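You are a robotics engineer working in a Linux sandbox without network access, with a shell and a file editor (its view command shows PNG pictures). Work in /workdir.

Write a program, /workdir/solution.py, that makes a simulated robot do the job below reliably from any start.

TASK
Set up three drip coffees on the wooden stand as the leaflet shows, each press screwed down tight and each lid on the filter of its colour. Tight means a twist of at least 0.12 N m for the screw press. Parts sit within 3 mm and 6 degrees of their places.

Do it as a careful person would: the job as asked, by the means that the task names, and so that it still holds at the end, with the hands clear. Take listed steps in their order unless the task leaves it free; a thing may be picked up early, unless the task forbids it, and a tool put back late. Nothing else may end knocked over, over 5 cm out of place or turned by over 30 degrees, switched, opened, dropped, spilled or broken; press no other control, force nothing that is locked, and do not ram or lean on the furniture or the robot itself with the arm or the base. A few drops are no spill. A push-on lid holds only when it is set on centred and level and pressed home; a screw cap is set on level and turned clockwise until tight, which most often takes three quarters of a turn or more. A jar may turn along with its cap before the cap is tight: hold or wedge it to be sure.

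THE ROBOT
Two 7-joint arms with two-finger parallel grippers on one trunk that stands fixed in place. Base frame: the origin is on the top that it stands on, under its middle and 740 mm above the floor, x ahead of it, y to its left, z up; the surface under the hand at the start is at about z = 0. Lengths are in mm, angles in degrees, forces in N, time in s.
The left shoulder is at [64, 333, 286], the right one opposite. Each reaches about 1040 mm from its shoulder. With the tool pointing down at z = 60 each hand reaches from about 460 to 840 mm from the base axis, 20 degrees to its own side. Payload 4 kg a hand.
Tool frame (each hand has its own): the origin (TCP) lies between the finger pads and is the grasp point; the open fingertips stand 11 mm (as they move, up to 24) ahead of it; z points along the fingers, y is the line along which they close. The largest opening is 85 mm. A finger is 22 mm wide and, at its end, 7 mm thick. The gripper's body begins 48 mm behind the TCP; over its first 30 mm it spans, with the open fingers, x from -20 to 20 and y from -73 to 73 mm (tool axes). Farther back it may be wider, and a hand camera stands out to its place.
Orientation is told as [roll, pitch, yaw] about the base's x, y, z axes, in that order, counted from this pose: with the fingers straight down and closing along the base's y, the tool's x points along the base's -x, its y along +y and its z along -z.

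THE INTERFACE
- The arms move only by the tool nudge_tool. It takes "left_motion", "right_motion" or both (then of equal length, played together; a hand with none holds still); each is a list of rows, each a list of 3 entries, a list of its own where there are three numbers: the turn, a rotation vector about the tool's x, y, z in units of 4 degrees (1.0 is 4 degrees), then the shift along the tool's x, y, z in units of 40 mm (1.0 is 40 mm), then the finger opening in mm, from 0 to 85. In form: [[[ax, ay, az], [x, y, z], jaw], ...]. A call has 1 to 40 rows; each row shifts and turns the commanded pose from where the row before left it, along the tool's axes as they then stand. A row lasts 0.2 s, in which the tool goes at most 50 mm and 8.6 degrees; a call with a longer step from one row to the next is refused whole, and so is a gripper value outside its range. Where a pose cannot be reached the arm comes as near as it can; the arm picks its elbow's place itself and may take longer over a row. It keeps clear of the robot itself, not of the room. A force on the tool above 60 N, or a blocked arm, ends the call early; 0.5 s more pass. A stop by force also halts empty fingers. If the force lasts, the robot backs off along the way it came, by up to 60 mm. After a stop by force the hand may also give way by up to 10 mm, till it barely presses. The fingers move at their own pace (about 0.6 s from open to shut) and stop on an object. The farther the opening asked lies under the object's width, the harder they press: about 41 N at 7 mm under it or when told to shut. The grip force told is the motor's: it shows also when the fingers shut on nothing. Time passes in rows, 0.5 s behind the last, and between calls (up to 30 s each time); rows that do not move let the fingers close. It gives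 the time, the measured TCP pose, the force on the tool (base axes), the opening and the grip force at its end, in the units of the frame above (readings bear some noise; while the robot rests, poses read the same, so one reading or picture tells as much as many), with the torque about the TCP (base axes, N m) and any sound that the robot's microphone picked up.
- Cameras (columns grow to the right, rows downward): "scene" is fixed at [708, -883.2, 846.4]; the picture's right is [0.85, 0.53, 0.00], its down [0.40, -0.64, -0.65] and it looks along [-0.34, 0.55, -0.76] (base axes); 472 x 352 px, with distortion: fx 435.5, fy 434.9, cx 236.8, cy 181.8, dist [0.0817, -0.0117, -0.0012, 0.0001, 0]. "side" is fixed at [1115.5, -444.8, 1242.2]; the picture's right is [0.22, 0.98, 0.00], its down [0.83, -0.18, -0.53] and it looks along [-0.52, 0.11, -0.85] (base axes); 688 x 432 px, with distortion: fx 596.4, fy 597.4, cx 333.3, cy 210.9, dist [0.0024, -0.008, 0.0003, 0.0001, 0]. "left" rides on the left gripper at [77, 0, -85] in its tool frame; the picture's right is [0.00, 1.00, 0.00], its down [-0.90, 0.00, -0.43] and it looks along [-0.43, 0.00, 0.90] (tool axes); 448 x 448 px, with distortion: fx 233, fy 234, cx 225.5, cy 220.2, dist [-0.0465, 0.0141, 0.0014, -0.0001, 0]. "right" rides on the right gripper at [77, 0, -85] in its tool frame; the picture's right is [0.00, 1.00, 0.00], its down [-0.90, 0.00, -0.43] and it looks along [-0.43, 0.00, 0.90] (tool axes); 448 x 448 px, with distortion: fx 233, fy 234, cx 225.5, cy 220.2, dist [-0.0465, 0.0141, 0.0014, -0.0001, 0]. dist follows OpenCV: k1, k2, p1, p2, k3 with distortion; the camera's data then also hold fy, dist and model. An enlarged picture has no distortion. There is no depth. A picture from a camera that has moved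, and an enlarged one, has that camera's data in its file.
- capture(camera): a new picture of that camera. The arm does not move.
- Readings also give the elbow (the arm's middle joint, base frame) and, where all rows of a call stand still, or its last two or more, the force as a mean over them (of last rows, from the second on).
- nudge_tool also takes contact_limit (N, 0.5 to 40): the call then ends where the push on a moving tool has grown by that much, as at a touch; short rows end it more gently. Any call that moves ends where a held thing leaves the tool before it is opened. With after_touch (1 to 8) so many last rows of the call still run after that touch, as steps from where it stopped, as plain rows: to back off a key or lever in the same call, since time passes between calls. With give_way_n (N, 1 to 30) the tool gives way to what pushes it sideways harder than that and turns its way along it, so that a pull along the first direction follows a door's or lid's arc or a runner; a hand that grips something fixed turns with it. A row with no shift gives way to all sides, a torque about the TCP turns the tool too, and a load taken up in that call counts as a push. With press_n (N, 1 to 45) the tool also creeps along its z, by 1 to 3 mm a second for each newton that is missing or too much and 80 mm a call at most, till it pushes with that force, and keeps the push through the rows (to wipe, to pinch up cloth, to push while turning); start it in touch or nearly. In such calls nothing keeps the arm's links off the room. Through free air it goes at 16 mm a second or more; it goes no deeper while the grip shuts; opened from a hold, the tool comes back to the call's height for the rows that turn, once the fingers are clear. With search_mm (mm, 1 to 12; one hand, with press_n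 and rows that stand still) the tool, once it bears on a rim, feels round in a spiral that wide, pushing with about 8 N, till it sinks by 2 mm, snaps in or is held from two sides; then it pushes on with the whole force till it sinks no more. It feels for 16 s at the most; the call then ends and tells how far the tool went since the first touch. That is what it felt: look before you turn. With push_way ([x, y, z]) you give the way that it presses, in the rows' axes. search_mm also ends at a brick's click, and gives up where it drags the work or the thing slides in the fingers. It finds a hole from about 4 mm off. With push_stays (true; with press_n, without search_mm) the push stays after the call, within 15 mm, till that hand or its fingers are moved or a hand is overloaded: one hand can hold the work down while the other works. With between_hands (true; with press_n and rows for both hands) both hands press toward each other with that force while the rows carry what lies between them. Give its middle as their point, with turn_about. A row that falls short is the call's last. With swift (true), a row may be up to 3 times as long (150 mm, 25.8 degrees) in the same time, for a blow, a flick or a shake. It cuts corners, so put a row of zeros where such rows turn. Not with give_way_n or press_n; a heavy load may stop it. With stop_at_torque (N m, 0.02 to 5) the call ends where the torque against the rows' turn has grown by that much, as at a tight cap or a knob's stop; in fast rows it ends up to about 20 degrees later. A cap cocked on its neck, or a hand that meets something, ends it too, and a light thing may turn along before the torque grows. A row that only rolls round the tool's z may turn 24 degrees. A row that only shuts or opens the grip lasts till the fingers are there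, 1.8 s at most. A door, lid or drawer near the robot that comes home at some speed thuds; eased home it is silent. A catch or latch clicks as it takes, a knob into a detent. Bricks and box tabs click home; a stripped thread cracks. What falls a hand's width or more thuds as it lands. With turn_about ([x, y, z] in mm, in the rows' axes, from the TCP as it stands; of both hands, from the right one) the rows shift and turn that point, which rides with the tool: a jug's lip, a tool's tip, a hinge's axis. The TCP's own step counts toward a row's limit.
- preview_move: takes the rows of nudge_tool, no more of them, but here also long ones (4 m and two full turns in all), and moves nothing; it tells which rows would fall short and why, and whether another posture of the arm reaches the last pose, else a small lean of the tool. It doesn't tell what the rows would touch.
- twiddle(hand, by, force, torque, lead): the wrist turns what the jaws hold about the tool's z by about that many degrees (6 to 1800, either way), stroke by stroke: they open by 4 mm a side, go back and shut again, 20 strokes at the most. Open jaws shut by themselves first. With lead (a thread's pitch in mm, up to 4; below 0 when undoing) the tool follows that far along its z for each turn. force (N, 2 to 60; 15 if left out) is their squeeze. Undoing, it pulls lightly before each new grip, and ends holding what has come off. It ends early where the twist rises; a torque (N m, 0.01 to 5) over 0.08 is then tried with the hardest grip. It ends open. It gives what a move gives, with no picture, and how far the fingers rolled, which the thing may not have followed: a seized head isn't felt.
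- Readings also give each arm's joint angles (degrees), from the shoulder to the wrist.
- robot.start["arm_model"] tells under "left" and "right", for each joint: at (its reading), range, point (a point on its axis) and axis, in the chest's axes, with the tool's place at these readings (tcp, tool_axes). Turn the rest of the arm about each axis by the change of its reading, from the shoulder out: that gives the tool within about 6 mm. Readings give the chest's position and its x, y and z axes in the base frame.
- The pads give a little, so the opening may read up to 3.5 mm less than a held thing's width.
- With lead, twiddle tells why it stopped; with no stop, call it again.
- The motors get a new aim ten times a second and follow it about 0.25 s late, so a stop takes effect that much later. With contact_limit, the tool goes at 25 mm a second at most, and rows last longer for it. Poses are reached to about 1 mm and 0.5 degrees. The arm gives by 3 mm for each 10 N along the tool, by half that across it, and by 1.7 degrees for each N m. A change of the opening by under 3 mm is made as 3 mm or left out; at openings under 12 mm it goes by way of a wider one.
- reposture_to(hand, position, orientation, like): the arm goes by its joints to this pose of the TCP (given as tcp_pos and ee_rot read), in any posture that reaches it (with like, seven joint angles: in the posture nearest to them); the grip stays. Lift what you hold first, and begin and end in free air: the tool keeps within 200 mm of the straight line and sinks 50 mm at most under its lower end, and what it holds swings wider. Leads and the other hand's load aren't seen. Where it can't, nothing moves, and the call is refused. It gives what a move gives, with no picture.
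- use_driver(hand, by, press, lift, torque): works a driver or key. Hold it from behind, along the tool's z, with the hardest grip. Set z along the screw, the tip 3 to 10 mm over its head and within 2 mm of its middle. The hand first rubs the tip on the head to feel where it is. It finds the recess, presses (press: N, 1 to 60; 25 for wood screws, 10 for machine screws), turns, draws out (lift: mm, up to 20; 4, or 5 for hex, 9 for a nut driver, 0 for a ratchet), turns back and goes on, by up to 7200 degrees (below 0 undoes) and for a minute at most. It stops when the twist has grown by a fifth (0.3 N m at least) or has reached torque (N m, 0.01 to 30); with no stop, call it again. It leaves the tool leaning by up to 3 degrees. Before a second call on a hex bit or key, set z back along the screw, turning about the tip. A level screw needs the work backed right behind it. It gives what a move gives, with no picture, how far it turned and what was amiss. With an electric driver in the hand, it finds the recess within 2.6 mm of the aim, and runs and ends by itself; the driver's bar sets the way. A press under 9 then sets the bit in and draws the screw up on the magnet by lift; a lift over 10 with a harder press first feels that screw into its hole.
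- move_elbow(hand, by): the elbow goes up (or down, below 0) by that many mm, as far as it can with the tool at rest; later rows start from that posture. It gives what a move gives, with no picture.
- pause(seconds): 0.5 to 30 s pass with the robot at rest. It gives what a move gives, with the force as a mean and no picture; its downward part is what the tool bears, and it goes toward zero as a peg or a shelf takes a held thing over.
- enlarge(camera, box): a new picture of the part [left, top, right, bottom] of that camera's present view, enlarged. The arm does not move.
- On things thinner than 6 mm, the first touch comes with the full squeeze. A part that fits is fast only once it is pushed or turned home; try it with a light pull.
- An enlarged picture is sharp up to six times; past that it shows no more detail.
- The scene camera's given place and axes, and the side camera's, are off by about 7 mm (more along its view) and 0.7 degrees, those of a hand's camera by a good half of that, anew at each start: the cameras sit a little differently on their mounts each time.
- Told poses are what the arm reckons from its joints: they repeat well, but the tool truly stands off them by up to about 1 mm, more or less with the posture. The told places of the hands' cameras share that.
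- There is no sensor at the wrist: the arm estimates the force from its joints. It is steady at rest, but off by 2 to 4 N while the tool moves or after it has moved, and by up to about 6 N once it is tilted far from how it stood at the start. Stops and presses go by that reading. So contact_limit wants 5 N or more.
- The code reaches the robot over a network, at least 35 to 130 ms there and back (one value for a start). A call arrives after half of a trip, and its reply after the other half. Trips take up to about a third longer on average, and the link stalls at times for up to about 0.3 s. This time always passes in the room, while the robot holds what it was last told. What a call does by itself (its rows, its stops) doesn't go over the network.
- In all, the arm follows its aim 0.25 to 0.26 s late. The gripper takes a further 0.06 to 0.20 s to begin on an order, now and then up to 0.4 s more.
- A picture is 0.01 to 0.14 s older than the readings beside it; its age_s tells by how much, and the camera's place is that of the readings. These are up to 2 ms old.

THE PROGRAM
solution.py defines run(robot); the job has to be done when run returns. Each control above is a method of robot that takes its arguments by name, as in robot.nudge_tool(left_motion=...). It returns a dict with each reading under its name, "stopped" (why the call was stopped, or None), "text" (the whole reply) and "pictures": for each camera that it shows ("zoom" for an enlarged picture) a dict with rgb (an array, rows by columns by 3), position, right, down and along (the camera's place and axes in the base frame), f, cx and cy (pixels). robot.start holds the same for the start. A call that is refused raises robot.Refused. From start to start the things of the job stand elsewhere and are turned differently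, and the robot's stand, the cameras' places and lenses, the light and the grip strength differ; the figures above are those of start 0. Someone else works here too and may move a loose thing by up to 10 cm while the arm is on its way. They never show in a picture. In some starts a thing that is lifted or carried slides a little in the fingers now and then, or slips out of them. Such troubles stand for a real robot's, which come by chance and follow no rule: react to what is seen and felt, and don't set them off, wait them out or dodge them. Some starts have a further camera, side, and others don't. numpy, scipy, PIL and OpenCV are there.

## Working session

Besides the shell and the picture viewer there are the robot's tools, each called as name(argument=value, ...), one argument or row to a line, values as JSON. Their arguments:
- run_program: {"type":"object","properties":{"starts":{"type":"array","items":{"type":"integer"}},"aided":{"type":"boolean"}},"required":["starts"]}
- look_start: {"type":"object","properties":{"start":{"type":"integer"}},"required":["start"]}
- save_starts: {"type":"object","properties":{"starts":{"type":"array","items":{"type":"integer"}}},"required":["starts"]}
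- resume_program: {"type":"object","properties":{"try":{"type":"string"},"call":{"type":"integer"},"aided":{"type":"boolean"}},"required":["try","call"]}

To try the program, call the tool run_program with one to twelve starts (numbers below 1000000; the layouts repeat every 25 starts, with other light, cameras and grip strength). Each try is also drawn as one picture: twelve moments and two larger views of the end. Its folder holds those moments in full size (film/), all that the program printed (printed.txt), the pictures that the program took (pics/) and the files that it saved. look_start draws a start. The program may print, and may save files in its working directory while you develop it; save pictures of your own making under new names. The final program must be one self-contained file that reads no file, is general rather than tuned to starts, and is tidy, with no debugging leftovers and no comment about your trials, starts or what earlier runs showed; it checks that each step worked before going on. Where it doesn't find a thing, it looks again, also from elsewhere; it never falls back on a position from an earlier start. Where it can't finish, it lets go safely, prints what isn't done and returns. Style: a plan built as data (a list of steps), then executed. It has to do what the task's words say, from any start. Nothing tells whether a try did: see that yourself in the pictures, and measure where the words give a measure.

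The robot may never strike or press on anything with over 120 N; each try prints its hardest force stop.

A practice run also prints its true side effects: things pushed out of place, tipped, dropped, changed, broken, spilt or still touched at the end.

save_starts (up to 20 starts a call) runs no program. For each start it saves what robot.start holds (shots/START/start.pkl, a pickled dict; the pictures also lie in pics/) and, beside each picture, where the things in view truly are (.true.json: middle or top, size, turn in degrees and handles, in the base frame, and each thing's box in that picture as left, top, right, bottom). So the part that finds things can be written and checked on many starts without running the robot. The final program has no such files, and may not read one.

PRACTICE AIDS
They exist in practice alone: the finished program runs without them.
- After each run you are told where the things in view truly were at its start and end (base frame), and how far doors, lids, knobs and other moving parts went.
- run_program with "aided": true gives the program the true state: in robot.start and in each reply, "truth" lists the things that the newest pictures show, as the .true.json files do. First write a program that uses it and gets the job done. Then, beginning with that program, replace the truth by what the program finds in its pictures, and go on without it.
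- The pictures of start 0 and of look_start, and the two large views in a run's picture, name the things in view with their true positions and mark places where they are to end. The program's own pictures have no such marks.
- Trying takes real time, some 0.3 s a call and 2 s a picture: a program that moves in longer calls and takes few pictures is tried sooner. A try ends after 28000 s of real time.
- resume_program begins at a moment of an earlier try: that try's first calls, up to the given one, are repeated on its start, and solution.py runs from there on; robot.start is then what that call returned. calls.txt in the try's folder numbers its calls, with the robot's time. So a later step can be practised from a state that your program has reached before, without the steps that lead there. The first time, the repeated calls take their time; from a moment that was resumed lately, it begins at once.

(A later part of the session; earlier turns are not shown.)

```bash
cd /workdir && sed -n 1,300p src/p2_see.py
```

```text
# ------------------------------------------------------------------ the parts

def ring(radius, height, centre=(0.0, 0.0), count=60, first=0.0):
    """Points and tangents along a level circle."""
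    a = np.radians(first + np.linspace(0, 360, count, endpoint=False))
    return np.c_[centre[0] + radius * np.cos(a), centre[1] + radius * np.sin(a), np.full(count, height),
                 -np.sin(a), np.cos(a), np.zeros(count)]


def stroke(a, b, count=20):
    """Points and tangents along a line, short of its ends."""
    way = np.subtract(b, a)
    return np.c_[a + np.linspace(0.12, 0.88, count)[:, None] * way, np.tile(unit(way), (count, 1))]


def outline(corners, count=20):
    return np.vstack([stroke(a, b, count) for a, b in zip(corners, corners[1:] + corners[:1])])


def rectangle(x, y, z):
    return [(-x, -y, z), (x, -y, z), (x, y, z), (-x, y, z)]


@dataclass(frozen=True)
class Kind:
    """A kind of part, measured from the middle of its foot."""
    radius: float
    height: float
    rings: tuple        # (radius, height) of its sharp round edges, the plainest first
    core: tuple         # (radius, height) of the body that hides edges behind it
    solids: tuple       # (radius, height) of cylinders that together hold it

    @property
    def edges(self):
        return np.vstack([ring(*edge) for edge in self.rings])


KINDS = {
    "glass": Kind(33.0, 85.0, ((24.7, 23.4), (33.0, 84.5), (29.95, 84.5)), (0.0, 0.0), ((33, 85),)),
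    "filter": Kind(44.5, 60.0, ((44.05, 8.3), (30.5, 59.5), (27.3, 59.5)), (31.3, 58.5), ((44.5, 60),)),
    "press": Kind(26.0, 46.0, ((26.0, 2.65),), (9.0, 46.0), ((26, 4), (12, 46))),
    "lid": Kind(32.5, 34.0, ((32.5, 7.7), (27.0, 15.25), (7.9, 32.3)), (0.0, 0.0), ((32.5, 20), (12, 34))),
}
PALE_KINDS, COLOURS = ("glass", "press"), ("red", "gold", "teal")
PRESS_HOLES = np.vstack([ring(10.0, 3.0, count=8), ring(16.25, 3.0, count=14, first=9.0), ring(22.5, 3.0, count=20)])[:, :3]
EAR_RADIUS, EAR_HEIGHT = 37.5, 47.5


@dataclass(frozen=True)
class Lie:
    """A way in which a part lies when it has fallen over, and which of its edges then show from above."""
    tilt: float
    middle: float       # height of its middle over the table
    rings: tuple
    arcs: tuple = ()    # rings of which only the upper half shows
    sides: tuple = ()   # (radius, height) at both ends of each straight piece of its outline

    @property
    def edges(self):
        return np.vstack([ring(*edge, count=40) for edge in self.rings]
                         + [ring(*edge, count=40)[11:30] for edge in self.arcs]
                         + [stroke((0, side * a[0], a[1]), (0, side * b[0], b[1])) for a, b in self.sides for side in (-1, 1)])


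FILTER_SIDE = ((26.2, 0.3),), ((42.9, 6.1), (43.8, 9.2), (30.2, 60.4)), (((30.4, 12), (30.5, 45)),)
LIES = {
    "glass": [Lie(86.0, 30.0, ((32.0, 85.3),), ((25.0, 24.3), (23.6, 9.5), (25.8, 0.0)), (((26.0, 0), (33.1, 85)),))],
    "filter": [Lie(105.0, 37.0, *FILTER_SIDE), Lie(92.0, 43.5, *FILTER_SIDE), Lie(180.0, 30.0, ((43.0, 7.0), (26.3, 0.0)))],
    "press": [Lie(112.0, 16.0, ((26.0, 0.0),), ((26.0, 3.0),), (((5.8, 10), (5.8, 30)),))],
    "lid": [Lie(136.0, 18.0, ((32.8, 6.4), (26.6, 1.0), (23.3, -0.5)))],
}


def lying(kind, tilt, middle):
    """The pose of a tilted part whose middle is at this height over the origin."""
    return frame((0, 0, middle), pitch=tilt) @ frame((0, 0, -KINDS[kind].height / 2))


STAND_HALF, STAND_TOP = (175.0, 53.0), 22.0
HOLLOWS, HOLLOW_RADIUS, HOLLOW_FLOOR = (-115.0, 0.0, 115.0), 30.1, 11.0
STAND_EDGES = np.vstack([outline(rectangle(*STAND_HALF, STAND_TOP), 50)]
                        + [ring(HOLLOW_RADIUS, STAND_TOP, (x, 0.0)) for x in HOLLOWS])

LEAFLET_HALF, LEAFLET_RUN, LEAFLET_TOP, LEAFLET_DEPTH = 210.0, 152.0, 265.0, 195.0


def on_leaflet(across, up):
    """Points of the leaflet's face, across in -1..1 and up in 0..1, from the middle of its lower edge."""
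    across, up = np.broadcast_arrays(across, up)
    return np.stack([across * LEAFLET_HALF, up * LEAFLET_RUN, up * LEAFLET_TOP], axis=-1)


@dataclass(eq=False)
class Thing:
    kind: str
    colour: str
    pose: np.ndarray
    placed: bool = False

    def __str__(self):
        return f"{self.colour} {self.kind}".strip()

    @property
    def fallen(self):
        return tilt_of(self.pose) > 60

    @property
    def astray_on_stand(self):
        return self.pose[2, 3] > 5 and not self.placed and not self.fallen

    @property
    def body(self):
        """The upright cylinder round it."""
        radius, height = KINDS[self.kind].radius, KINDS[self.kind].height
        if self.fallen:
            return level(self.pose @ frame((0, 0, height / 2)), 0), np.hypot(radius, height / 2), 2 * radius
        return self.pose, radius, height

    @property
    def solids(self):
        """Upright cylinders (x, y, z, radius, height) that together hold it."""
        pose, *whole = self.body
        return [(*pose[:3, 3], *size) for size in ([whole] if self.fallen else KINDS[self.kind].solids)]


def hull(pose, radius, height, margin=0.0):
    """Points round a cylinder."""
    return apply(pose, np.vstack([ring(radius + margin, level, count=16)[:, :3] for level in (0, height)]))


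# ------------------------------------------------------------------ pictures

def camera_pose(picture):
    pose = np.eye(4)
    pose[:3, :3] = Rotation.from_matrix(np.c_[picture["right"], picture["down"], picture["along"]]).as_matrix()
    pose[:3, 3] = picture["position"]
    return pose


def pinhole(lens, pose, points):
    """Pixels of points for a camera at this pose; far outside the picture for those it cannot show."""
    local = (points - pose[:3, 3]) @ pose[:3, :3]
    depth = np.maximum(local[..., 2], 1e-3)
    x, y = np.clip(local[..., 0] / depth, -2, 2), np.clip(local[..., 1] / depth, -2, 2)
    k1, k2, p1, p2, _ = lens.get("dist", (0, 0, 0, 0, 0))
    rr = x * x + y * y
    bulge = 1 + k1 * rr + k2 * rr * rr
    x, y = x * bulge + 2 * p1 * x * y + p2 * (rr + 2 * x * x), y * bulge + 2 * p2 * x * y + p1 * (rr + 2 * y * y)
    return np.stack([lens["cx"] + lens["f"] * x, lens["cy"] + lens.get("fy", lens["f"]) * y], axis=-1)


def sample(image, pixels):
    """Values of an image at pixels of any shape."""
    flat = pixels.reshape(-1, 2).astype(np.float32)
    padded = np.resize(flat, (len(flat) // 1024 + 1, 1024, 2))
    values = cv2.remap(image, padded, None, cv2.INTER_LINEAR, borderMode=cv2.BORDER_REPLICATE)
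    return values.reshape(-1, *image.shape[2:])[:len(flat)].reshape(pixels.shape[:-1] + image.shape[2:])


def closed(image, radius):
    """The image with its dark spots up to this radius filled in."""
    return cv2.morphologyEx(image, cv2.MORPH_CLOSE, cv2.getStructuringElement(cv2.MORPH_ELLIPSE, (2 * int(radius) + 1,) * 2))


def colour_masks(rgb):
    """Which pixels look like which material; hues are taken relative to the green table."""
    shade = cv2.GaussianBlur(rgb.astype(np.float32), (0, 0), 0.6) + 2
    red, blue = np.log(shade[..., 0] / shade[..., 1]), np.log(shade[..., 2] / shade[..., 1])
    green = (red < -0.08) & (red > -0.45) & (blue < -0.03) & (blue > -0.45) & (shade[..., 1] > 60)
    table = [np.median(c[green]) for c in (red, blue, shade[..., 1])] if green.mean() > 0.05 else (-0.14, -0.19, 170)
    red, blue, light = red - table[0], blue - table[1], shade.max(axis=2) / table[2]
    masks = {"table": (abs(red) < 0.075) & (abs(blue) < 0.15) & (light > 0.35),
             "red": (red > 0.7) & (blue > -0.3) & (light > 0.15),
             "gold": (red > 0.2) & (blue < -0.5) & (light > 0.25),
             "teal": (red < -0.35) & (light > 0.15),
             "wood": (red > 0.3) & (red < 0.8) & (blue > -0.45) & (blue < 0.1) & (light > 0.2),
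             "black": (abs(red - 0.16) < 0.2) & (blue > -0.12) & (light < 0.6),
             "pale": (red > 0.075) & (red < 0.3) & (blue > -0.25) & (light > 0.5)}
    masks["print"] = masks["red"] | masks["gold"] | masks["teal"] | masks["wood"]
    return {name: mask.astype(np.float32) for name, mask in masks.items()}


class View:
    """A picture of a hand's camera, with the tool's pose, the camera's place on it and the fingers' opening."""

    def __init__(self, picture, tool, mount, opening):
        self.lens, self.rgb = picture, np.ascontiguousarray(picture["rgb"])
        self.tool, self.pose, self.opening = tool, tool @ mount, opening
        lab = cv2.cvtColor(self.rgb, cv2.COLOR_RGB2LAB).astype(np.float32) * np.float32([1, 2, 2])
        self.lab = cv2.GaussianBlur(lab, (0, 0), 0.8)
        self.masks = colour_masks(self.rgb)

    def project(self, points):
        return pinhole(self.lens, self.pose, points)

    def scale(self, point):
        """Pixels to the mm at a point."""
        return self.lens["f"] / max((point - self.pose[:3, 3]) @ self.pose[:3, 2], 1.0)

    def shows(self, points):
        """Which points lie in the picture and not behind the gripper."""
        pixels = self.project(points)
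        shown = np.all((pixels > 1) & (pixels < np.array(self.rgb.shape[1::-1]) - 2), axis=-1)
        eye, local = apply(inv(self.tool), self.pose[:3, 3]), apply(inv(self.tool), points)
        for face in (12.0, -12.0):
            share = np.minimum((eye[0] - face) / np.maximum(eye[0] - local[..., 0], 1e-3), 1.0)
            x, y, z = np.moveaxis(eye + (local - eye) * share[..., None], -1, 0)
            out, back = abs(y) - self.opening / 2, tip_ahead(self.opening) + 1.5 - z
            finger = (back > 0) & (out > -1.5) & (out < 16 + 1.2 * np.maximum(back - 25, 0))
            shown &= ~((x < 13) & (finger | (z < -38)))
        return shown

    def look_up(self, mask, points):
        return sample(self.masks[mask], self.project(points))

    def edge_field(self, blur):
        """The direction of the edges as doubled angles, of length near 1 where there is one."""
        image = cv2.GaussianBlur(self.lab, (0, 0), blur)
        return doubled_angles(image, 1.5 / (1 + blur))


def doubled_angles(image, floor):
    gx, gy = cv2.Sobel(image, -1, 1, 0) / 8, cv2.Sobel(image, -1, 0, 1) / 8
    power = (gx * gx + gy * gy).sum(axis=2)
    field = np.dstack([(gx * gx - gy * gy).sum(axis=2), (2 * gx * gy).sum(axis=2)])
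    return field / (power + floor * np.sqrt(power) + floor ** 2)[..., None]


def behind(view, points, pose, radius, height):
    """Which points an upright cylinder at this pose hides."""
    eye, local = apply(inv(pose), view.pose[:3, 3]), apply(inv(pose), points)
    levels = np.linspace(np.clip(local[:, 2] + 2, 0, None), height, 12)
    share = ((levels - local[:, 2]) / (eye[2] - local[:, 2]))[..., None]
    return (local[:, 2] < height) & (norm((local + share * (eye - local))[..., :2], axis=-1) < radius).any(axis=0)


# ------------------------------------------------------------------ fitting edges

def edge_pixels(view, edges, poses):
    """Pixels and normals of a model's edges at one or many poses."""
    turn, place = np.swapaxes(poses[..., :3, :3], -1, -2), poses[..., None, :3, 3]
    pixels = view.project(edges[:, :3] @ turn + place)
    tangents = unit(view.project((edges[:, :3] + 0.3 * edges[:, 3:]) @ turn + place) - pixels)
    return pixels, tangents[..., ::-1] * [1, -1]


def best_match(view, edges, poses, blur):
    """Of many poses, the one whose edges run along those of the picture."""
    field, scores = view.edge_field(max(0.7, blur * view.scale(poses[0][:3, 3]))), []
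    for some in np.array_split(poses, len(poses) // 2000 + 1):
        pixels, normals = edge_pixels(view, edges, some)
        found, nx, ny = sample(field, pixels), normals[..., 0], normals[..., 1]
        scores.append((found[..., 0] * (nx * nx - ny * ny) + found[..., 1] * 2 * nx * ny).mean(axis=1))
    return poses[np.concatenate(scores).argmax()]


def find_edges(view, edges, pose, window):
    """The model's points that have an edge of the picture near, with its pixels and normals."""
    pixels, normals = edge_pixels(view, edges, pose)
    reach = max(2.0, window * view.scale(pose[:3, 3]))
    steps = np.arange(-np.ceil(2 * reach) - 1, np.ceil(2 * reach) + 2) / 2
    profile = sample(view.lab, pixels[:, None] + normals[:, None] * steps[:, None])
    slope = norm(profile[:, 2:] - profile[:, :-2], axis=2)
    peak, each = slope.argmax(axis=1), np.arange(len(edges))
    good = (peak > 0) & (peak < slope.shape[1] - 1) & (slope[each, peak] > 1.5)
    peak = np.clip(peak, 1, slope.shape[1] - 2)
    before, top, after = (slope[each, peak + k] for k in (-1, 0, 1))
    offset = steps[peak + 1] + 0.25 * (before - after) / np.minimum(before - 2 * top + after, -1e-6)
    return edges[good, :3], (pixels + normals * offset[:, None])[good], normals[good]


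def misfit(view, camera, pose, found):
    """How far found edges lie off the model, in mm."""
    points, pixels, normals = found
    return ((pinhole(view.lens, camera, apply(pose, points)) - pixels) * normals).sum(axis=1) / view.scale(pose[:3, 3])


def fit_edges(view, edges, pose, slack, windows=(1.5, 0.9, 0.6)):
    """Fits a pose that may be off by about slack (shift, turn). Also gives the share of edges that agree."""
    move, grain = np.zeros(6), max(0.2, 0.5 / view.scale(pose[:3, 3]))
    for window in windows:
        found = find_edges(view, edges, pose @ small_move(move), window)
        move = least_squares(
            lambda six: np.r_[misfit(view, view.pose, pose @ small_move(six), found), 0.3 * six / slack],
            move, loss="soft_l1" if window > 1 else "cauchy", f_scale=grain, x_scale=slack, max_nfev=15).x
    pose = pose @ small_move(move)
    return pose, np.sum(abs(misfit(view, view.pose, pose, found)) < 1.5 * grain) / max(len(edges), 1)


def grid_of_poses(pose, x=(0,), y=(0,), z=(0,), yaw=(0,), pitch=(0,), roll=(0,)):
    """The pose, shifted and turned along its own axes in all these ways."""
    values = np.array(list(itertools.product(x, y, z, yaw, pitch, roll)), float)
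    moves = np.tile(np.eye(4), (len(values), 1, 1))
    moves[:, :3, :3] = Rotation.from_euler("ZYX", values[:, 3:], degrees=True).as_matrix()
    moves[:, :3, 3] = values[:, :3]
    return pose @ moves


def span(reach, step):
    return np.arange(-round(reach / step), round(reach / step) + 1) * step
```

```bash
cd /workdir && sed -n 300,600p src/p2_see.py; cat src/dev_rec.py; cat lg.sh; cat tmp/pic.py; cat replay.py
```

```text
    return np.arange(-round(reach / step), round(reach / step) + 1) * step


def visible_edges(view, edges, pose, hiders=()):
    """The edges that neither the gripper nor one of the cylinders (pose, radius, height) hides."""
    points = apply(pose, edges[:, :3])
    shown = view.shows(points)
    for hider in hiders:
        shown &= ~behind(view, points, *hider)
    return edges[shown]


# ------------------------------------------------------------------ finding things

WORK_AREA = (np.arange(-100.0, 950.0, 2.0), np.arange(-780.0, 420.0, 2.0))


def level_grid(xs, ys, height):
    x, y = np.meshgrid(xs, ys)
    return np.dstack([x, y, np.full(x.shape, height)])


class Layer:
    """A picture laid out on a level plane over the work area."""
    OFFSETS = level_grid(span(60, 2), span(60, 2), 0)
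    RADII, DOUBLED = norm(OFFSETS, axis=2), 2 * np.arctan2(OFFSETS[..., 1], OFFSETS[..., 0])

    def __init__(self, view, height):
        points = level_grid(*WORK_AREA, height)
        self.view, self.pixels, self.shown = view, view.project(points), view.shows(points).astype(np.float32)

    def mean_over(self, values, kernel):
        cover = cv2.filter2D(self.shown, -1, abs(kernel) / abs(kernel).sum())
        return cv2.filter2D(values * self.shown, -1, kernel / abs(kernel).sum()) / np.maximum(cover, 0.7)

    def roundness(self, radius):
        """How well the edges run along a circle round each point."""
        field = doubled_angles(cv2.GaussianBlur(sample(self.view.lab, self.pixels), (0, 0), 0.7), 3.0)
        band = np.exp(-(self.RADII - radius) ** 2 / 2)
        return np.maximum(self.mean_over(field[..., 0], band * np.cos(self.DOUBLED))
                          + self.mean_over(field[..., 1], band * np.sin(self.DOUBLED)), 0) * 2 / np.pi

    def filled(self, mask, inner, outer):
        """How much of a band round each point is of a material."""
        return self.mean_over(sample(self.view.masks[mask], self.pixels), 1.0 * ((self.RADII >= inner) & (self.RADII < outer)))


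def peaks(score, least):
    """The cells and places of the work area where a score is highest, the best first."""
    cells = map(tuple, np.argwhere((score > least) & (score == maximum_filter(score, 41))))
    return [(cell, frame((WORK_AREA[0][cell[1]], WORK_AREA[1][cell[0]], 0))) for cell in sorted(cells, key=lambda cell: -score[cell])]


def spot_things(view):
    """All upright parts on the table that a whole picture shows, the plainest first."""
    names, maps = [], []
    for kind, shape in KINDS.items():
        radius, height = shape.rings[0]
        layer = Layer(view, height)
        roundness = layer.roundness(radius)
        if kind == "filter":
            roundness = np.sqrt(roundness * Layer(view, shape.height).roundness(29.0))
        for colour in ("",) if kind in PALE_KINDS else COLOURS:
            inside = layer.filled(colour or "pale", radius - 12, radius - 2)
            around = layer.filled(colour or "pale", radius + 3, radius + 12)
            names.append((kind, colour))
            maps.append(roundness * np.maximum(inside - 0.6 * around, 0))
    which = np.argmax(maps, axis=0)
    return [Thing(*names[which[cell]], pose) for cell, pose in peaks(np.max(maps, axis=0), 0.15)]


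def spot_patches(view, kind, colour):
    """The places on the table where a whole picture shows a lone patch of a part's material."""
    layer, mask = Layer(view, LIES[kind][0].middle), colour or "pale"
    score = (layer.filled(mask, 0, 16) - layer.filled(mask, 48, 60)) * layer.filled("table", 48, 60)
    return [pose for _, pose in peaks(score, 0.15)]


def find_layout(views, probes):
    """The pose on the table at which probes (mask, weight, level points) agree best with the views, and how well."""
    xs, ys = (axis[::2] for axis in WORK_AREA)
    layers = []
    for mask, weight, points in probes:
        grid = level_grid(xs, ys, points[0][2])
        shown = [view.shows(grid) for view in views]
        votes = sum(seen * (2 * view.look_up(mask, grid) - 1) for view, seen in zip(views, shown))
        layers.append((weight * votes / (sum(shown) + 0.3)).astype(np.float32))
    best = (-np.inf, None)
    for yaw in range(0, 360, 3):
        score = 0
        for layer, (_, _, points) in zip(layers, probes):
            kernel = np.zeros((141, 141), np.float32)
            cells = np.round(apply(frame(yaw=yaw), points)[:, :2] / 4).astype(int) + 70
            np.add.at(kernel, (cells[:, 1], cells[:, 0]), 1 / len(points))
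            score = score + cv2.filter2D(layer, -1, kernel, borderType=cv2.BORDER_CONSTANT)
        row, column = np.unravel_index(score.argmax(), score.shape)
        if score[row, column] > best[0]:
            best = (score[row, column], frame((xs[column], ys[row], 0), yaw))
    return best[1], best[0] / sum(abs(weight) for _, weight, _ in probes)


def find_stand(views):
    x, y = STAND_HALF
    pose, agreement = find_layout(views, [("wood", 1, outline(rectangle(x - 8, y - 8, STAND_TOP))[:, :3]),
                                          ("wood", -1, outline(rectangle(x + 18, y + 18, STAND_TOP / 2))[:, :3])])
    return pose if agreement > 0.62 else None


def fit_stand(view, guess, hiders):
    """The stand's exact pose near a guess; None if it is not there."""
    edges = visible_edges(view, STAND_EDGES, guess, hiders)
    if len(edges) < 60:
        return None
    rough = best_match(view, edges[::2], grid_of_poses(guess, span(20, 2), span(20, 2), yaw=span(6, 1)), 1.2)
    pose, agreement = fit_edges(view, edges, rough, np.array([20, 20, 0.5, 0.1, 0.1, 5]), (4, 2.5, 2.5))
    return level(pose, 0) if agreement > 0.45 else None


def find_leaflet(views):
    def row(left, right, up):
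        return on_leaflet(np.linspace(left, right, 30), up)

    pose, agreement = find_layout(views, [
        ("print", 1, row(0.3, 0.91, 0.17)), ("print", 1, row(0.3, 0.91, 0.245)), ("print", 1, row(-0.33, 0.15, 0.14)),
        ("pale", 1, row(-0.95, 0.95, 0.04)), ("pale", 1, row(0.3, 0.95, 0.33)), ("pale", 1, row(-0.95, -0.4, 0.5)),
        ("table", 1, row(-1, 1, 0) - [0, 14, 0])])
    return pose if agreement > 0.55 else None


def read_colour_order(views, leaflet):
    """The colours from left to right in the leaflet's picture from above."""
    votes = np.zeros((3, 3))
    for place, across in enumerate((0.39, 0.605, 0.825)):
        points = apply(leaflet, on_leaflet(across + span(0.06, 0.01), 0.207 + span(0.04, 0.01)[:, None]))
        for view in views:
            votes[place] += [np.mean(view.shows(points) * view.look_up(colour, points)) for colour in COLOURS]
    order = [COLOURS[k] for k in votes.argmax(axis=1)]
    return order if len(set(order)) == 3 and votes.max(axis=1).min() > 0.3 else None


# ------------------------------------------------------------------ measuring things

STANDING = np.array([20.0, 20.0, 4.0, 1.5, 1.5, 0.01])
RESTING = np.array([20.0, 20.0, 0.5, 0.3, 0.3, 0.01])
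TILTED = np.array([20.0, 20.0, 4.0, 8.0, 8.0, 0.01])
HELD = np.array([20.0, 3.0, 20.0, 3.0, 10.0, 0.01])


def locate(view, kind, poses, slack, hiders=()):
    """Searches the poses for a part and fits it. Gives its pose and the share of its edges that agree."""
    shape, middle = KINDS[kind], poses[len(poses) // 2]

    def edges_at(pose):
        return visible_edges(view, shape.edges, pose, [*hiders, (pose, *shape.core)])

    if len(edges_at(middle)) < 0.25 * len(shape.edges):
        return middle, 0.0
    guesses = middle, best_match(view, edges_at(middle)[::len(shape.rings) // 2 + 1], poses, 0.5)
    return max((fit_edges(view, edges_at(pose), pose, slack) for pose in guesses), key=lambda fit: fit[1])


def dark_dots(view, scale):
    """The pixels of dark dots of the size of a press's holes."""
    light = view.lab[..., 0]
    filled = closed(light, 1.3 * scale + 1)
    _, _, boxes, centres = cv2.connectedComponentsWithStats((filled - light > 0.17 * filled + 3).astype(np.uint8))
    dot = (boxes[:, 2:4].max(axis=1) < 2.2 * scale + 3) & (boxes[:, 2:4].min(axis=1) > 0.5 * scale)
    return np.vstack([centres[dot], [-1e4, -1e4]])


def locate_holes(view, poses, slack, holes=PRESS_HOLES):
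    """Searches the poses for a press by the holes in its disc. Gives its pose and how many holes agree."""
    scale = view.scale(poses[len(poses) // 2][:3, 3])
    dots = cKDTree(dark_dots(view, scale))
    off = dots.query(view.project(holes @ np.swapaxes(poses[:, :3, :3], 1, 2) + poses[:, None, :3, 3]))[0] / scale
    pose, move = poses[np.exp(-off ** 2).sum(axis=1).argmax()], np.zeros(6)

    def pixels(six):
        return view.project(apply(pose @ small_move(six), holes))

    for window in (1.5, 0.8, 0.5):
        off, nearest = dots.query(pixels(move))
        near = off < window * scale
        move = least_squares(
            lambda six: np.r_[(pixels(six) - dots.data[nearest])[near].ravel() / scale, 0.2 * six / slack],
            move, loss="soft_l1", f_scale=0.15, x_scale=slack).x
    return pose @ small_move(move), near.sum()


def find_press(view, pose, depth):
    """A press near a pose, turned in any way; None if no holes show there."""
    poses = grid_of_poses(pose, span(1, 1), span(1, 1), span(depth, 2), span(90, 2))
    pose, holes = locate_holes(view, poses, np.array([5.0, 5.0, depth + 1, 1.0, 1.0, 5.0]))
    return pose if holes >= 12 else None


def find_held(view, kind, pose, turn):
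    """A part that may have slid or swung in the fingers, which hold it at this turn; None if it is not there."""
    shape = KINDS[kind]
    if kind == "press":
        pivot = frame((0, 0, shape.height))
        poses = grid_of_poses(pose @ pivot, x=span(8, 1), y=span(1, 1), z=span(12, 1), pitch=span(12, 2)) @ inv(pivot)
        pose, holes = locate_holes(view, poses, HELD, apply(frame(yaw=-turn), PRESS_HOLES))
        return pose if holes >= 12 else None
    edges = visible_edges(view, ring(*shape.rings[0]), pose, [(pose, *shape.core)])
    pose = best_match(view, edges, grid_of_poses(pose, span(12, 1), span(5, 1), span(14, 1)), 0.5)
    pose, pivot = fit_edges(view, edges, pose, STANDING)[0], frame((0, 0, shape.rings[0][1]))
    poses = grid_of_poses(pose @ pivot, x=span(1.5, 0.5), z=span(3, 0.5), pitch=span(14, 1), roll=span(5, 1)) @ inv(pivot)
    pose, agreement = locate(view, kind, poses, HELD)
    return pose if agreement > 0.5 else None


def ear_turn(view, pose):
    """By how much a filter's black ears are turned from the pose's x axis; None if they do not show."""
    scale = view.scale(pose[:3, 3] + EAR_HEIGHT * UP)
    black = closed(1 - closed(1 - view.masks["black"], 0.5 * scale), 4 * scale)     # without specks and glints
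    points = apply(pose, np.vstack([ring(radius, EAR_HEIGHT, count=360)[:, :3] for radius in EAR_RADIUS + span(3, 1.5)]))
    shown = (view.shows(points) & ~behind(view, points, pose, *KINDS["filter"].core)).reshape(-1, 360)
    dark, shown = (shown * sample(black, view.project(points)).reshape(-1, 360)).mean(axis=0), shown.mean(axis=0)
    off = abs(wrap(np.arange(360) - np.arange(360)[:, None]))
    peak = (((off < 9) - 0.5 * ((off > 14) & (off < 24))) @ dark).reshape(2, 180).sum(axis=0).argmax()
    ears = off[[peak, peak + 180]] < 14
    weights = dark * ears[ears @ shown > (ears @ shown).max() - 1].sum(axis=0)
    if weights.sum() < 7:
        return None
    return wrap(peak + weights @ wrap(np.arange(360) - peak, 180) / weights.sum(), 180)


def find_part(view, kind, poses, slack, hiders=()):
    """A part among the poses, with its x axis along a filter's ears or a press's tab; None if it is not there."""
    pose, agreement = locate(view, kind, poses, slack, hiders)
    if agreement < 0.55 or kind == "lid" and view.look_up("print", apply(pose, ring(18, 19)[:, :3])).mean() < 0.75:
        return None
    if kind == "filter":
        turn = ear_turn(view, pose)
        return None if turn is None else pose @ frame(yaw=turn)
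    return find_press(view, pose, 0) if kind == "press" else pose


def find_seated(view, kind, pose):
    """A part that has been set down about here, even if it lies cocked; None if it is not there."""
    if kind == "press":
        return find_press(view, pose, 8)
    upright = grid_of_poses(pose, span(6, 1), span(6, 1), span(4, 2))
    cocked = grid_of_poses(shifted(pose, 4 * UP), span(6, 1.5), span(6, 1.5), span(4, 2), span(90, 30), span(12, 4))
    found = find_part(view, kind, upright, TILTED)
    return find_part(view, kind, cocked, TILTED) if found is None else found


def find_fallen(view, kind, colour, place):
    """A part that has fallen over near a place, from a picture taken straight above; None if there is none."""
    fits = [(0.45, None)]
    for lie in LIES[kind]:
        part = lying(kind, lie.tilt, lie.middle)
        edges = np.c_[apply(part, lie.edges[:, :3]), lie.edges[:, 3:] @ part[:3, :3].T]
        pose = best_match(view, edges[::2], grid_of_poses(place, span(42, 3), span(42, 3), yaw=range(0, 360, 6)), 1.5)
        pose = best_match(view, edges, grid_of_poses(pose, span(4, 1), span(4, 1), yaw=span(8, 2)), 0.6)
        pose, agreement = fit_edges(view, edges, pose, np.array([20.0, 20.0, 2.0, 0.5, 3.0, 10.0]))
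        inside = view.look_up(colour or "pale", apply(pose @ part, [(0, 0, height) for height in range(10, 22)])).mean()
        around = view.look_up("table", apply(pose, ring(2 * lie.middle, 0)[:, :3])).mean()
        if abs(pose[2, 3]) < 7 and inside > 0.4 and around > 0.3:
            fits.append((agreement, pose @ part))
    return max(fits, key=lambda fit: fit[0])[1]


def identify(view, spot):
    """The part that an enlarged picture shows at a spotted place, or None."""
    eye, seen = view.pose[:3, 3], apply(spot.pose, [0, 0, KINDS[spot.kind].rings[0][1]])
    for kind in (spot.kind,) if spot.colour else ("press", "glass"):
        place = eye + (seen - eye) * (eye[2] - KINDS[kind].rings[0][1]) / (eye[2] - seen[2])
        pose = find_part(view, kind, grid_of_poses(frame(place * [1, 1, 0]), span(7, 1), span(7, 1), span(12, 4)), STANDING)
        if pose is not None:
            return Thing(kind, spot.colour, level(pose, 0))
    return None


def solve_mounting(sightings, part):
    """The camera's error on its mount, from (view, edges found) of one upright part; also the misfit left."""
    def misfits(values):
        correction, pose = small_move(values[:6]), shifted(part, (*values[6:], 0))
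        return np.concatenate([misfit(view, view.pose @ correction, pose, found) for view, found in sightings]
                              + [values[:6] / [8, 8, 8, 0.8, 0.8, 0.8]])

    fit = least_squares(misfits, np.zeros(8), loss="soft_l1", f_scale=0.2)
    return small_move(fit.x[:6]), np.percentile(abs(fit.fun), 75)




# ---- dev recorder
import pickle as _pk, builtins as _bi, time as _tm
class _Rec:
    def __init__(s,robot):
        s._r=robot;s.start=robot.start;s.Refused=robot.Refused;s.log=[('start',{},robot.start)];s.f=open('lines.txt','w');s.n=0;s.truth=None
    def note(s,*a): _bi.print(*a,file=s.f,flush=True)
    def __getattr__(s,name):
        def f(**kw):
            r=getattr(s._r,name)(**kw);s.n+=1
            s.log.append((name,kw,{k:v for k,v in r.items() if k!='truth' or name in('capture','enlarge')}))
            if name in('capture','enlarge'): s.truth=r.get('truth')
            h='left' if 'left_motion' in kw or kw.get('hand')=='left' else 'right'
            opt={k:v for k,v in kw.items() if 'motion' not in k}
            if h+'_tcp_pos' in r and name not in('capture','enlarge','preview_move'):
                ex={k:v for k,v in r.items() if not k.startswith(('left','right','chest','stopped ')) and k not in('t','text','pictures','truth','arm_model') and v is not None}
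                s.note(s.n,name[:5],h[0],len(kw.get(h+'_motion',[])),opt or '','t',r['t'],r[h+'_tcp_pos'],r[h+'_ee_rot'],'F',r[h+'_ft_force'],'Tz',r[h+'_wrist_torque'][2],'w',r[h+'_width'],r[h+'_finger_force'],'q',[round(v) for v in r[h+'_joint angles']][2::2],str(ex)[:170] if ex else '')
            elif name!='preview_move' or 'fall short' in r['text']: s.note(s.n,name,opt,r['text'][:200].replace('\n',' ') if name=='preview_move' else '')
            return r
        return f
    def save(s):
        for _,_,r in s.log:
            r['pictures']={k:dict(p,rgb=cv2.imencode('.png',p['rgb'])[1].tobytes()) for k,p in r.get('pictures',{}).items()}
        _pk.dump(s.log,open('log.pkl','wb'))
_run=run
def _pose(p): return f"[{p[0,3]:.1f},{p[1,3]:.1f},{p[2,3]:.1f}] yaw {yaw_of(p):.0f} tilt {tilt_of(p):.1f}"
def _instrument(rec):
    G=globals()
    def tru(p,kind):
        T=[t for t in rec.truth or [] if t['name'].endswith(kind) and norm(np.array(t['centre'][:2])-p[:2,3])<30]
        return ''.join(f" TRUE {t['centre'][:2]} z{t['foot_top_z'][0]} yaw {t['yaw']} tilt {t['tilt']}" for t in T)
    def wrapf(owner,name,show,before=None):
        f=owner[name] if isinstance(owner,dict) else getattr(owner,name)
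        def g(*a,**k):
            if before: rec.note('##',name,before(a))
            r=f(*a,**k)
            if show: rec.note('  #',name,show(a,r))
            return r
        owner.__setitem__(name,g) if isinstance(owner,dict) else setattr(owner,name,g)
    wrapf(G,'locate',lambda a,r:f"{a[1]} {_pose(r[0])} agree {r[1]:.2f}"+tru(r[0],a[1]))
    wrapf(G,'locate_holes',lambda a,r:_pose(r[0])+f" n {r[1]}"+tru(r[0],'press'))
    wrapf(G,'identify',lambda a,r:f"spot {a[1]} {a[1].pose[:2,3]} -> {r}")
    wrapf(G,'ear_turn',lambda a,r:f"{wrap(yaw_of(a[1])+(np.nan if r is None else r),180):.1f}"+tru(a[1],'filter'))
    wrapf(G,'solve_mounting',lambda a,r:f"{r[0][:3,3].round(2)} {turn_between(np.eye(4),r[0]).round(2)} misfit {r[1]:.3f}")
    wrapf(Job,'choose',lambda a,r:f"{r[0].name} {r[1].thing} {_pose(r[1].thing.pose)} w {r[1].grip.width} polar {r[0].polar(r[1].grasp).round()}")
    wrapf(G,'find_fallen',lambda a,r:f"{a[1]} at {a[3][:2,3]} "+('None' if r is None else _pose(r@frame((0,0,KINDS[a[1]].height/2)))+tru(r@frame((0,0,KINDS[a[1]].height/2)),a[1])))
    wrapf(Job,'choose_side_grasp',lambda a,r:f"{r[0].name} {r[1].thing} polar {r[0].polar(r[1].grasp).round()} -> {r[0].polar(r[2][0]).round()} {_pose(r[2][0]@inv(r[1].hold))} of {len(r[2])}")
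    wrapf(Job,'stand_up',None,lambda a:f"{a[1]} {_pose(a[1].pose)}")
    wrapf(Job,'measure_seat',lambda a,r:_pose(r))
    wrapf(Job,'measure_load',lambda a,r:'hold '+str(a[1].load.hold[:3,3].round(1)))
    wrapf(Job,'shows_label',lambda a,r:f"{_pose(a[2])} {r}")
    wrapf(Driver,'tighten',None,lambda a:np.mean(a[0].arm.idle_twists[-30:]).round(3))
    wrapf(G,'fit_stand',lambda a,r:None if r is None else _pose(r)+tru(r,'stand'))
    wrapf(Driver,'align',None,lambda a:a[1])
    at=G['attempt']
    def attempt(robot,action,*a):
        rec.note('###',action.__name__,a[1:] if a and isinstance(a[0],Job) else '','cpu',round(_tm.process_time()))
        r=at(robot,action,*a)
        if r: rec.note('### TROUBLE',r.args[0])
        return r
    G['attempt']=attempt
def run(robot):
    rec=_Rec(robot);_instrument(rec)
    try: _run(rec)
    finally: rec.save()
#!/bin/sh
# lg.sh run from to [width]: log lines between call numbers
awk -v a=$2 -v b=$3 '$1+0>0{n=$1+0} n>=a && n<=b' runs/$1/lines.txt | grep -v "capture\|enlarge" | sed "s/{'stopped.*/STOP/; s/ q \[.*\]//; s/{'contact_limit': 7}/feel/; s/, /,/g" | cut -c1-${4:-140}
import sys; sys.path.insert(0,'/workdir')
from data import *
d=sys.argv[1]; L=loadlog('runs/'+d); ims=[]
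for i in sys.argv[2:]:
    n,kw,r=L[int(i)]; im=list(r['pictures'].values())[0]['rgb'][...,::-1].copy(); cv2.putText(im,i,(4,18),0,.6,(0,0,255),2); ims.append(im)
while len(ims)%3: ims.append(ims[0]*0)
cv2.imwrite('/workdir/tmp/o.png',np.vstack([np.hstack(ims[k:k+3]) for k in range(0,len(ims),3)]))
"""replays a logged run through final.py; returns the Job as it stands when call `upto` is asked for or the step `until` begins"""
import sys; sys.path.insert(0,'/workdir')
import final as F, numpy as np
from data import loadlog
class Done(BaseException): pass
class Mock:
    class Refused(Exception): pass
    def __init__(s,L,upto): s.L=L; s.start=L[0][2]; s.n=0; s.upto=upto
    def __getattr__(s,name):
        def f(**kw):
            if s.n>=s.upto: raise Done(name)
            if s.L[s.n+1][0]!=name: print('diverged at',s.n+1,name,s.L[s.n+1][0]); raise Done(name)
            s.n+=1; return s.L[s.n][2]
        return f
def replay(d,upto,stop_at_trouble=None):
    m=Mock(loadlog('/workdir/runs/'+d),upto); box={}
    at=F.attempt
    def attempt(robot,action,*a):
        if a and isinstance(a[0],F.Job): box['job']=a[0]
        r=at(robot,action,*a)
        if r and stop_at_trouble and stop_at_trouble in r.args[0]: box['trouble']=r; raise Done('trouble')
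        return r
    F.attempt=attempt
    try: F.run(m)
    except Done as e: print('stopped at',m.n,e)
    finally: F.attempt=at
    return box['job'],box.get('trouble')
def frames(tr):
    tb=tr.__traceback__; out={}
    while tb: out[tb.tb_frame.f_code.co_name]=tb.tb_frame.f_locals; tb=tb.tb_next
    return out
```

```bash
cd /workdir && ./lg.sh 032_start135 20 75 200 | head -90
```

```text
  # locate press [66.5,-451.5,-14.9] yaw -0 tilt 1.3 agree 0.38
  # locate glass [79.1,-438.8,-13.6] yaw -0 tilt 1.5 agree 0.24
  # identify spot glass [  90. -430.] -> None
  # locate press [-29.4,78.2,-8.0] yaw -0 tilt 3.3 agree 0.31
  # locate glass [-14.0,60.0,0.0] yaw 0 tilt 0.0 agree 0.00
  # identify spot glass [-14.  60.] -> None
  # locate lid [301.8,226.0,9.6] yaw -0 tilt 1.9 agree 0.29
  # identify spot gold lid [302. 232.] -> None
  # locate press [-80.7,-295.9,-8.5] yaw 0 tilt 4.2 agree 0.37
  # locate glass [-61.4,-292.2,-8.6] yaw -0 tilt 0.3 agree 0.25
  # identify spot glass [ -54. -288.] -> None
25 nudge l 19  t 32.4 [349.4,331.0,370.3] [0.2,-0.1,-179.8] F [0.5,-0.8,-0.6] Tz 0.02 w 85.1 0.0 
27 nudge r 23  t 37.7 [435.8,-113.3,339.6] [-0.1,9.8,-150.1] F [0.2,0.0,0.5] Tz -0.04 w 85.1 0.0 
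  # locate lid [499.5,-401.4,-0.7] yaw -0 tilt 0.5 agree 0.72 TRUE [489.0,-407.0] z0.0 yaw -100.0 tilt 0
  # identify spot gold lid [ 500. -398.] -> gold lid
  # locate lid [563.2,-532.6,-0.1] yaw -0 tilt 0.3 agree 0.76 TRUE [552.0,-538.0] z0.0 yaw -22.0 tilt 0
  # identify spot teal lid [ 562. -528.] -> teal lid
  # locate press [405.5,-358.7,-8.2] yaw 0 tilt 5.8 agree 0.29
  # locate glass [412.0,-340.6,-0.7] yaw 0 tilt 1.7 agree 0.16
  # identify spot glass [ 412. -338.] -> None
33 nudge r 14  t 43.0 [590.8,-473.1,339.4] [0.0,15.1,165.1] F [-0.3,2.8,0.9] Tz -0.32 w 85.1 0.0 
  # locate lid [703.8,-478.4,-0.7] yaw 0 tilt 0.5 agree 0.89 TRUE [693.0,-475.0] z0.0 yaw -48.0 tilt 0
  # identify spot red lid [ 704. -478.] -> red lid
  # locate press [345.9,-732.2,-7.9] yaw -0 tilt 0.0 agree 0.13
  # locate glass [364.5,-711.5,4.1] yaw 0 tilt 0.0 agree 0.05
  # identify spot glass [ 366. -714.] -> None
  # locate press [430.6,-632.2,-12.5] yaw 0 tilt 0.9 agree 0.30
  # locate glass [439.5,-626.8,-15.6] yaw 0 tilt 0.5 agree 0.13
  # identify spot glass [ 448. -620.] -> None
### calibrate ('left',) cpu 16
39 nudge r 17  t 49.2 [159.1,-601.8,370.0] [0.1,0.0,109.9] F [0.1,-0.2,0.6] Tz -0.07 w 85.1 0.0 
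41 nudge l 29  t 55.8 [185.0,22.4,109.4] [0.2,0.0,12.2] F [0.0,0.1,-0.8] Tz 0.01 w 85.1 0.0 
  # locate filter [201.0,17.6,-6.5] yaw -86 tilt 0.5 agree 0.97 TRUE [192.0,16.0] z0.0 yaw 94.0 tilt 0
  # ear_turn -85.5 TRUE [192.0,16.0] z0.0 yaw 94.0 tilt 0
44 nudge l 18  t 60.6 [185.1,21.8,220.6] [-0.1,0.2,112.2] F [-1.1,-1.0,-0.9] Tz 0.02 w 85.1 0.2 
  # locate filter [187.7,24.3,-6.7] yaw -86 tilt 0.5 agree 0.94 TRUE [192.0,16.0] z0.0 yaw 94.0 tilt 0
  # ear_turn -85.5 TRUE [192.0,16.0] z0.0 yaw 94.0 tilt 0
47 nudge l 5  t 62.6 [153.5,101.1,150.4] [-0.1,0.2,112.2] F [-1.3,-1.7,0.7] Tz 0.15 w 85.1 0.1 
  # locate filter [187.8,23.7,-7.2] yaw -86 tilt 0.4 agree 0.83 TRUE [192.0,16.0] z0.0 yaw 94.0 tilt 0
  # ear_turn -86.4 TRUE [192.0,16.0] z0.0 yaw 94.0 tilt 0
50 nudge l 5  t 64.8 [185.1,21.7,109.3] [-0.1,-0.2,112.1] F [-0.7,-0.1,0.0] Tz 0.06 w 85.1 0.0 
  # locate filter [187.7,23.4,-6.5] yaw -86 tilt 0.5 agree 0.98 TRUE [192.0,16.0] z0.0 yaw 94.0 tilt 0
  # ear_turn -85.6 TRUE [192.0,16.0] z0.0 yaw 94.0 tilt 0
53 nudge l 19  t 69.8 [186.0,22.3,110.2] [-0.3,-0.3,-147.9] F [-2.0,-1.3,-0.7] Tz 0.02 w 85.1 0.0 
  # locate filter [184.1,9.2,-6.6] yaw -86 tilt 0.5 agree 0.96 TRUE [192.0,16.0] z0.0 yaw 94.0 tilt 0
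  # ear_turn -86.0 TRUE [192.0,16.0] z0.0 yaw 94.0 tilt 0
  # solve_mounting [-1.32 -4.17 -9.93] [0.41 0.14 0.15] misfit 0.102
### calibrate ('right',) cpu 19
56 nudge l 21  t 75.1 [351.0,329.8,369.6] [-0.1,0.2,179.7] F [-0.7,0.3,-0.3] Tz 0.22 w 85.1 0.1 
58 nudge r 30  t 81.8 [83.8,-101.2,109.7] [0.3,0.1,163.9] F [-0.3,0.9,3.2] Tz -0.1 w 85.1 0.1 
  # locate filter [96.6,-111.2,-10.1] yaw -33 tilt 1.8 agree 0.29 TRUE [90.0,-108.0] z0.0 yaw 148.0 tilt 0
### TROUBLE the teal filter is not where it was
### recover  cpu 20
61 nudge r 30  t 89.0 [155.5,-136.0,279.3] [0.0,0.0,-26.2] F [-1.7,0.6,-0.1] Tz 0.0 w 85.1 0.1 
  # locate filter [81.3,-103.4,-2.1] yaw 0 tilt 0.4 agree 0.94 TRUE [90.0,-108.0] z0.0 yaw 148.0 tilt 0
  # ear_turn -31.4 TRUE [90.0,-108.0] z0.0 yaw 148.0 tilt 0
  # identify spot teal filter [  80. -104.] -> teal filter
  # locate press [582.7,-193.6,-5.1] yaw 0 tilt 0.3 agree 0.98 TRUE [592.0,-199.0] z0.0 yaw -13.0 tilt 0
  # locate_holes [582.3,-193.6,-5.0] yaw -13 tilt 0.4 n 38 TRUE [592.0,-199.0] z0.0 yaw -13.0 tilt 0
  # identify spot glass [ 544. -188.] -> press
  # locate press [234.9,-377.0,-0.1] yaw -0 tilt 0.8 agree 0.23
  # locate glass [225.8,-359.9,1.8] yaw 0 tilt 0.3 agree 0.19
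  # identify spot press [ 234. -376.] -> None
### calibrate ('right',) cpu 21
67 nudge r 30  t 97.6 [81.3,-103.7,109.8] [-0.2,0.1,164.6] F [0.3,0.7,0.4] Tz 0.02 w 85.1 0.0 
  # locate filter [93.0,-109.6,-9.7] yaw -31 tilt 2.9 agree 0.36 TRUE [90.0,-108.0] z0.0 yaw 148.0 tilt 0
### TROUBLE the teal filter is not where it was
### recover  cpu 22
70 nudge r 30  t 104.7 [153.3,-138.4,279.7] [0.0,0.1,-25.6] F [-0.3,0.5,-0.1] Tz -0.22 w 85.1 0.0 
  # locate filter [81.5,-103.6,-2.0] yaw 0 tilt 0.4 agree 0.95 TRUE [90.0,-108.0] z0.0 yaw 148.0 tilt 0
  # ear_turn -31.3 TRUE [90.0,-108.0] z0.0 yaw 148.0 tilt 0
  # identify spot teal filter [  80. -104.] -> teal filter
  # locate press [583.4,-193.7,-4.6] yaw 0 tilt 0.3 agree 0.96 TRUE [592.0,-199.0] z0.0 yaw -13.0 tilt 0
  # locate_holes [582.8,-193.6,-4.4] yaw -13 tilt 0.4 n 38 TRUE [592.0,-199.0] z0.0 yaw -13.0 tilt 0
  # identify spot glass [ 544. -188.] -> press
  # locate press [234.0,-376.5,2.1] yaw -0 tilt 0.2 agree 0.20
  # locate glass [226.4,-364.4,-0.8] yaw -0 tilt 1.3 agree 0.14
  # identify spot press [ 234. -378.] -> None
  # locate press [-86.8,-303.7,-6.8] yaw -0 tilt 0.6 agree 0.17
  # locate glass [-82.0,-296.7,-15.9] yaw 0 tilt 0.7 agree 0.14
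  # identify spot press [ -84. -300.] -> None
### calibrate ('right',) cpu 23
```

```bash
cd /workdir && ./lg.sh 032_start128 178 225 190
```

```text
  # locate filter [199.3,238.7,0.2] yaw -65 tilt 0.1 agree 0.98 TRUE [200.0,239.0] z0.0 yaw -64.0 tilt 0
  # ear_turn -64.8 TRUE [200.0,239.0] z0.0 yaw -64.0 tilt 0
181 nudge r 4  t 268.6 [199.1,238.3,89.6] [0.0,-0.2,-94.9] F [0.4,-0.1,-0.1] Tz 0.07 w 85.1 0.0 
  # locate filter [199.5,238.6,0.3] yaw -65 tilt 0.1 agree 0.99 TRUE [200.0,239.0] z0.0 yaw -64.0 tilt 0
  # ear_turn -65.1 TRUE [200.0,239.0] z0.0 yaw -64.0 tilt 0
184 nudge r 2  t 269.8 [199.1,238.4,89.9] [0.0,-0.1,-94.9] F [0.6,-0.4,-0.1] Tz 0.08 w 85.1 0.0 
185 nudge r 9 feel t 272.2 [199.9,238.7,44.2] [0.0,-0.2,-95.4] F [-0.6,-1.0,-0.1] Tz 0.03 w 85.1 0.0 
186 nudge r 1  t 273.3 [199.6,238.9,44.3] [-0.1,-0.2,-95.4] F [-0.9,-0.9,0.7] Tz 0.01 w 60.5 33.3 
187 nudge r 4  t 274.7 [199.9,239.0,89.4] [-0.1,-0.2,-95.4] F [0.0,0.3,-2.4] Tz -0.19 w 59.9 32.9 
189 nudge r 40  t 283.7 [201.9,-135.2,238.2] [-0.1,0.1,-179.9] F [0.6,0.9,-1.2] Tz 0.01 w 59.9 32.3 
190 nudge r 1  t 284.4 [201.9,-134.7,238.1] [-0.1,0.0,-179.8] F [0.3,0.9,-1.3] Tz 0.0 w 59.9 32.5 
  # locate glass [288.5,-133.7,9.4] yaw 120 tilt 0.1 agree 1.00 TRUE [289.0,-134.0] z10.0 yaw 14.0 tilt 0
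  # measure_seat [288.5,-133.7,89.0] yaw 120 tilt 0.0
193 nudge r 28  t 290.9 [287.7,-134.1,166.9] [0.1,-0.2,-179.9] F [-3.7,-3.7,3.9] Tz -0.02 w 59.6 31.1 
  # locate filter [290.4,-131.4,105.2] yaw -180 tilt 4.2 agree 0.30 TRUE [288.0,-135.0] z91.0 yaw -155.0 tilt 2
### TROUBLE the gold filter does not show in the fingers
### recover  cpu 34
195 nudge r 1  t 292.2 [287.7,-134.1,166.9] [0.1,-0.2,-179.9] F [-3.7,-3.8,4.2] Tz -0.02 w 59.6 31.0 
### set_in_place ('filter',1) cpu 34
197 nudge r 11  t 295.2 [213.1,-176.6,162.8] [0.1,0.2,-150.2] F [1.7,-1.7,-1.8] Tz 0.01 w 59.6 31.1 
  # locate glass [281.7,-142.7,6.6] yaw 120 tilt 0.2 agree 0.18
### TROUBLE the glass is not where it was
### recover  cpu 34
199 nudge r 1  t 296.1 [213.2,-176.7,162.7] [0.1,0.2,-150.2] F [1.7,-1.6,-1.5] Tz 0.01 w 59.6 31.3 
201 nudge r 40  t 304.8 [180.7,-591.5,351.8] [0.0,-0.2,114.1] F [3.1,0.0,-0.9] Tz -0.14 w 59.6 31.0 
202 nudge r 3  t 305.9 [159.5,-603.1,369.3] [0.0,-0.1,110.0] F [0.8,0.4,-1.7] Tz -0.08 w 59.6 30.7 
204 nudge l 26  t 311.8 [286.6,-132.8,239.7] [0.3,-0.2,116.3] F [0.6,0.4,-0.6] Tz 0.12 w 85.1 0.0 
  # fit_stand None
207 nudge l 4  t 314.5 [290.5,-132.0,321.0] [0.1,0.3,116.3] F [0.1,0.9,-0.5] Tz 0.05 w 85.1 0.1 
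  # fit_stand None
210 nudge l 3  t 317.2 [290.2,-132.9,380.3] [-0.3,0.2,116.3] F [-1.2,1.1,-0.7] Tz 0.12 w 85.1 0.1 
  # fit_stand None
### TROUBLE the stand is not where it was
### set_in_place ('filter',1) cpu 38
213 nudge l 25  t 324.2 [335.8,419.6,369.6] [0.0,0.1,-162.1] F [0.3,0.7,0.4] Tz 0.08 w 85.1 0.2 
215 nudge r 40  t 333.0 [277.7,-145.5,239.9] [-0.1,-0.2,144.8] F [-1.2,-1.1,-3.0] Tz -0.09 w 59.6 30.8 
216 nudge r 7  t 334.9 [211.9,-90.5,240.5] [-0.1,-0.4,149.9] F [-0.2,-0.9,-0.8] Tz 0.06 w 59.6 31.1 
  # locate glass [288.9,-134.0,8.0] yaw 120 tilt 0.4 agree 0.23
### TROUBLE the glass is not where it was
### recover  cpu 39
218 nudge r 1  t 335.8 [212.1,-90.6,240.6] [-0.1,-0.3,149.9] F [-0.1,-0.9,-0.9] Tz 0.06 w 59.6 30.9 
220 nudge r 40  t 344.6 [198.4,239.1,119.1] [0.1,-0.1,-94.8] F [2.5,1.1,-1.8] Tz 0.12 w 59.6 31.2 
221 nudge r 3  t 345.7 [199.2,239.0,91.4] [0.1,-0.1,-94.8] F [0.8,-1.8,-1.3] Tz -0.06 w 59.6 30.7 
222 nudge r 17 feel t 348.0 [198.4,239.4,75.0] [0.1,-0.1,-94.8] F [0.0,-0.8,1.2] Tz -0.09 w 59.6 31.1 STOP
223 nudge r 1  t 349.1 [199.2,239.0,74.9] [-0.2,0.1,-95.1] F [1.7,0.4,-0.7] Tz -0.02 w 84.8 0.0 
224 nudge r 3  t 350.3 [199.2,238.7,120.6] [-0.2,0.2,-95.1] F [0.6,-0.3,-2.0] Tz -0.08 w 84.8 0.0 
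225 nudge r 1  t 351.0 [199.0,238.6,120.1] [-0.2,0.1,-95.1] F [0.4,-0.2,-2.2] Tz -0.07 w 84.8 0.1 
```

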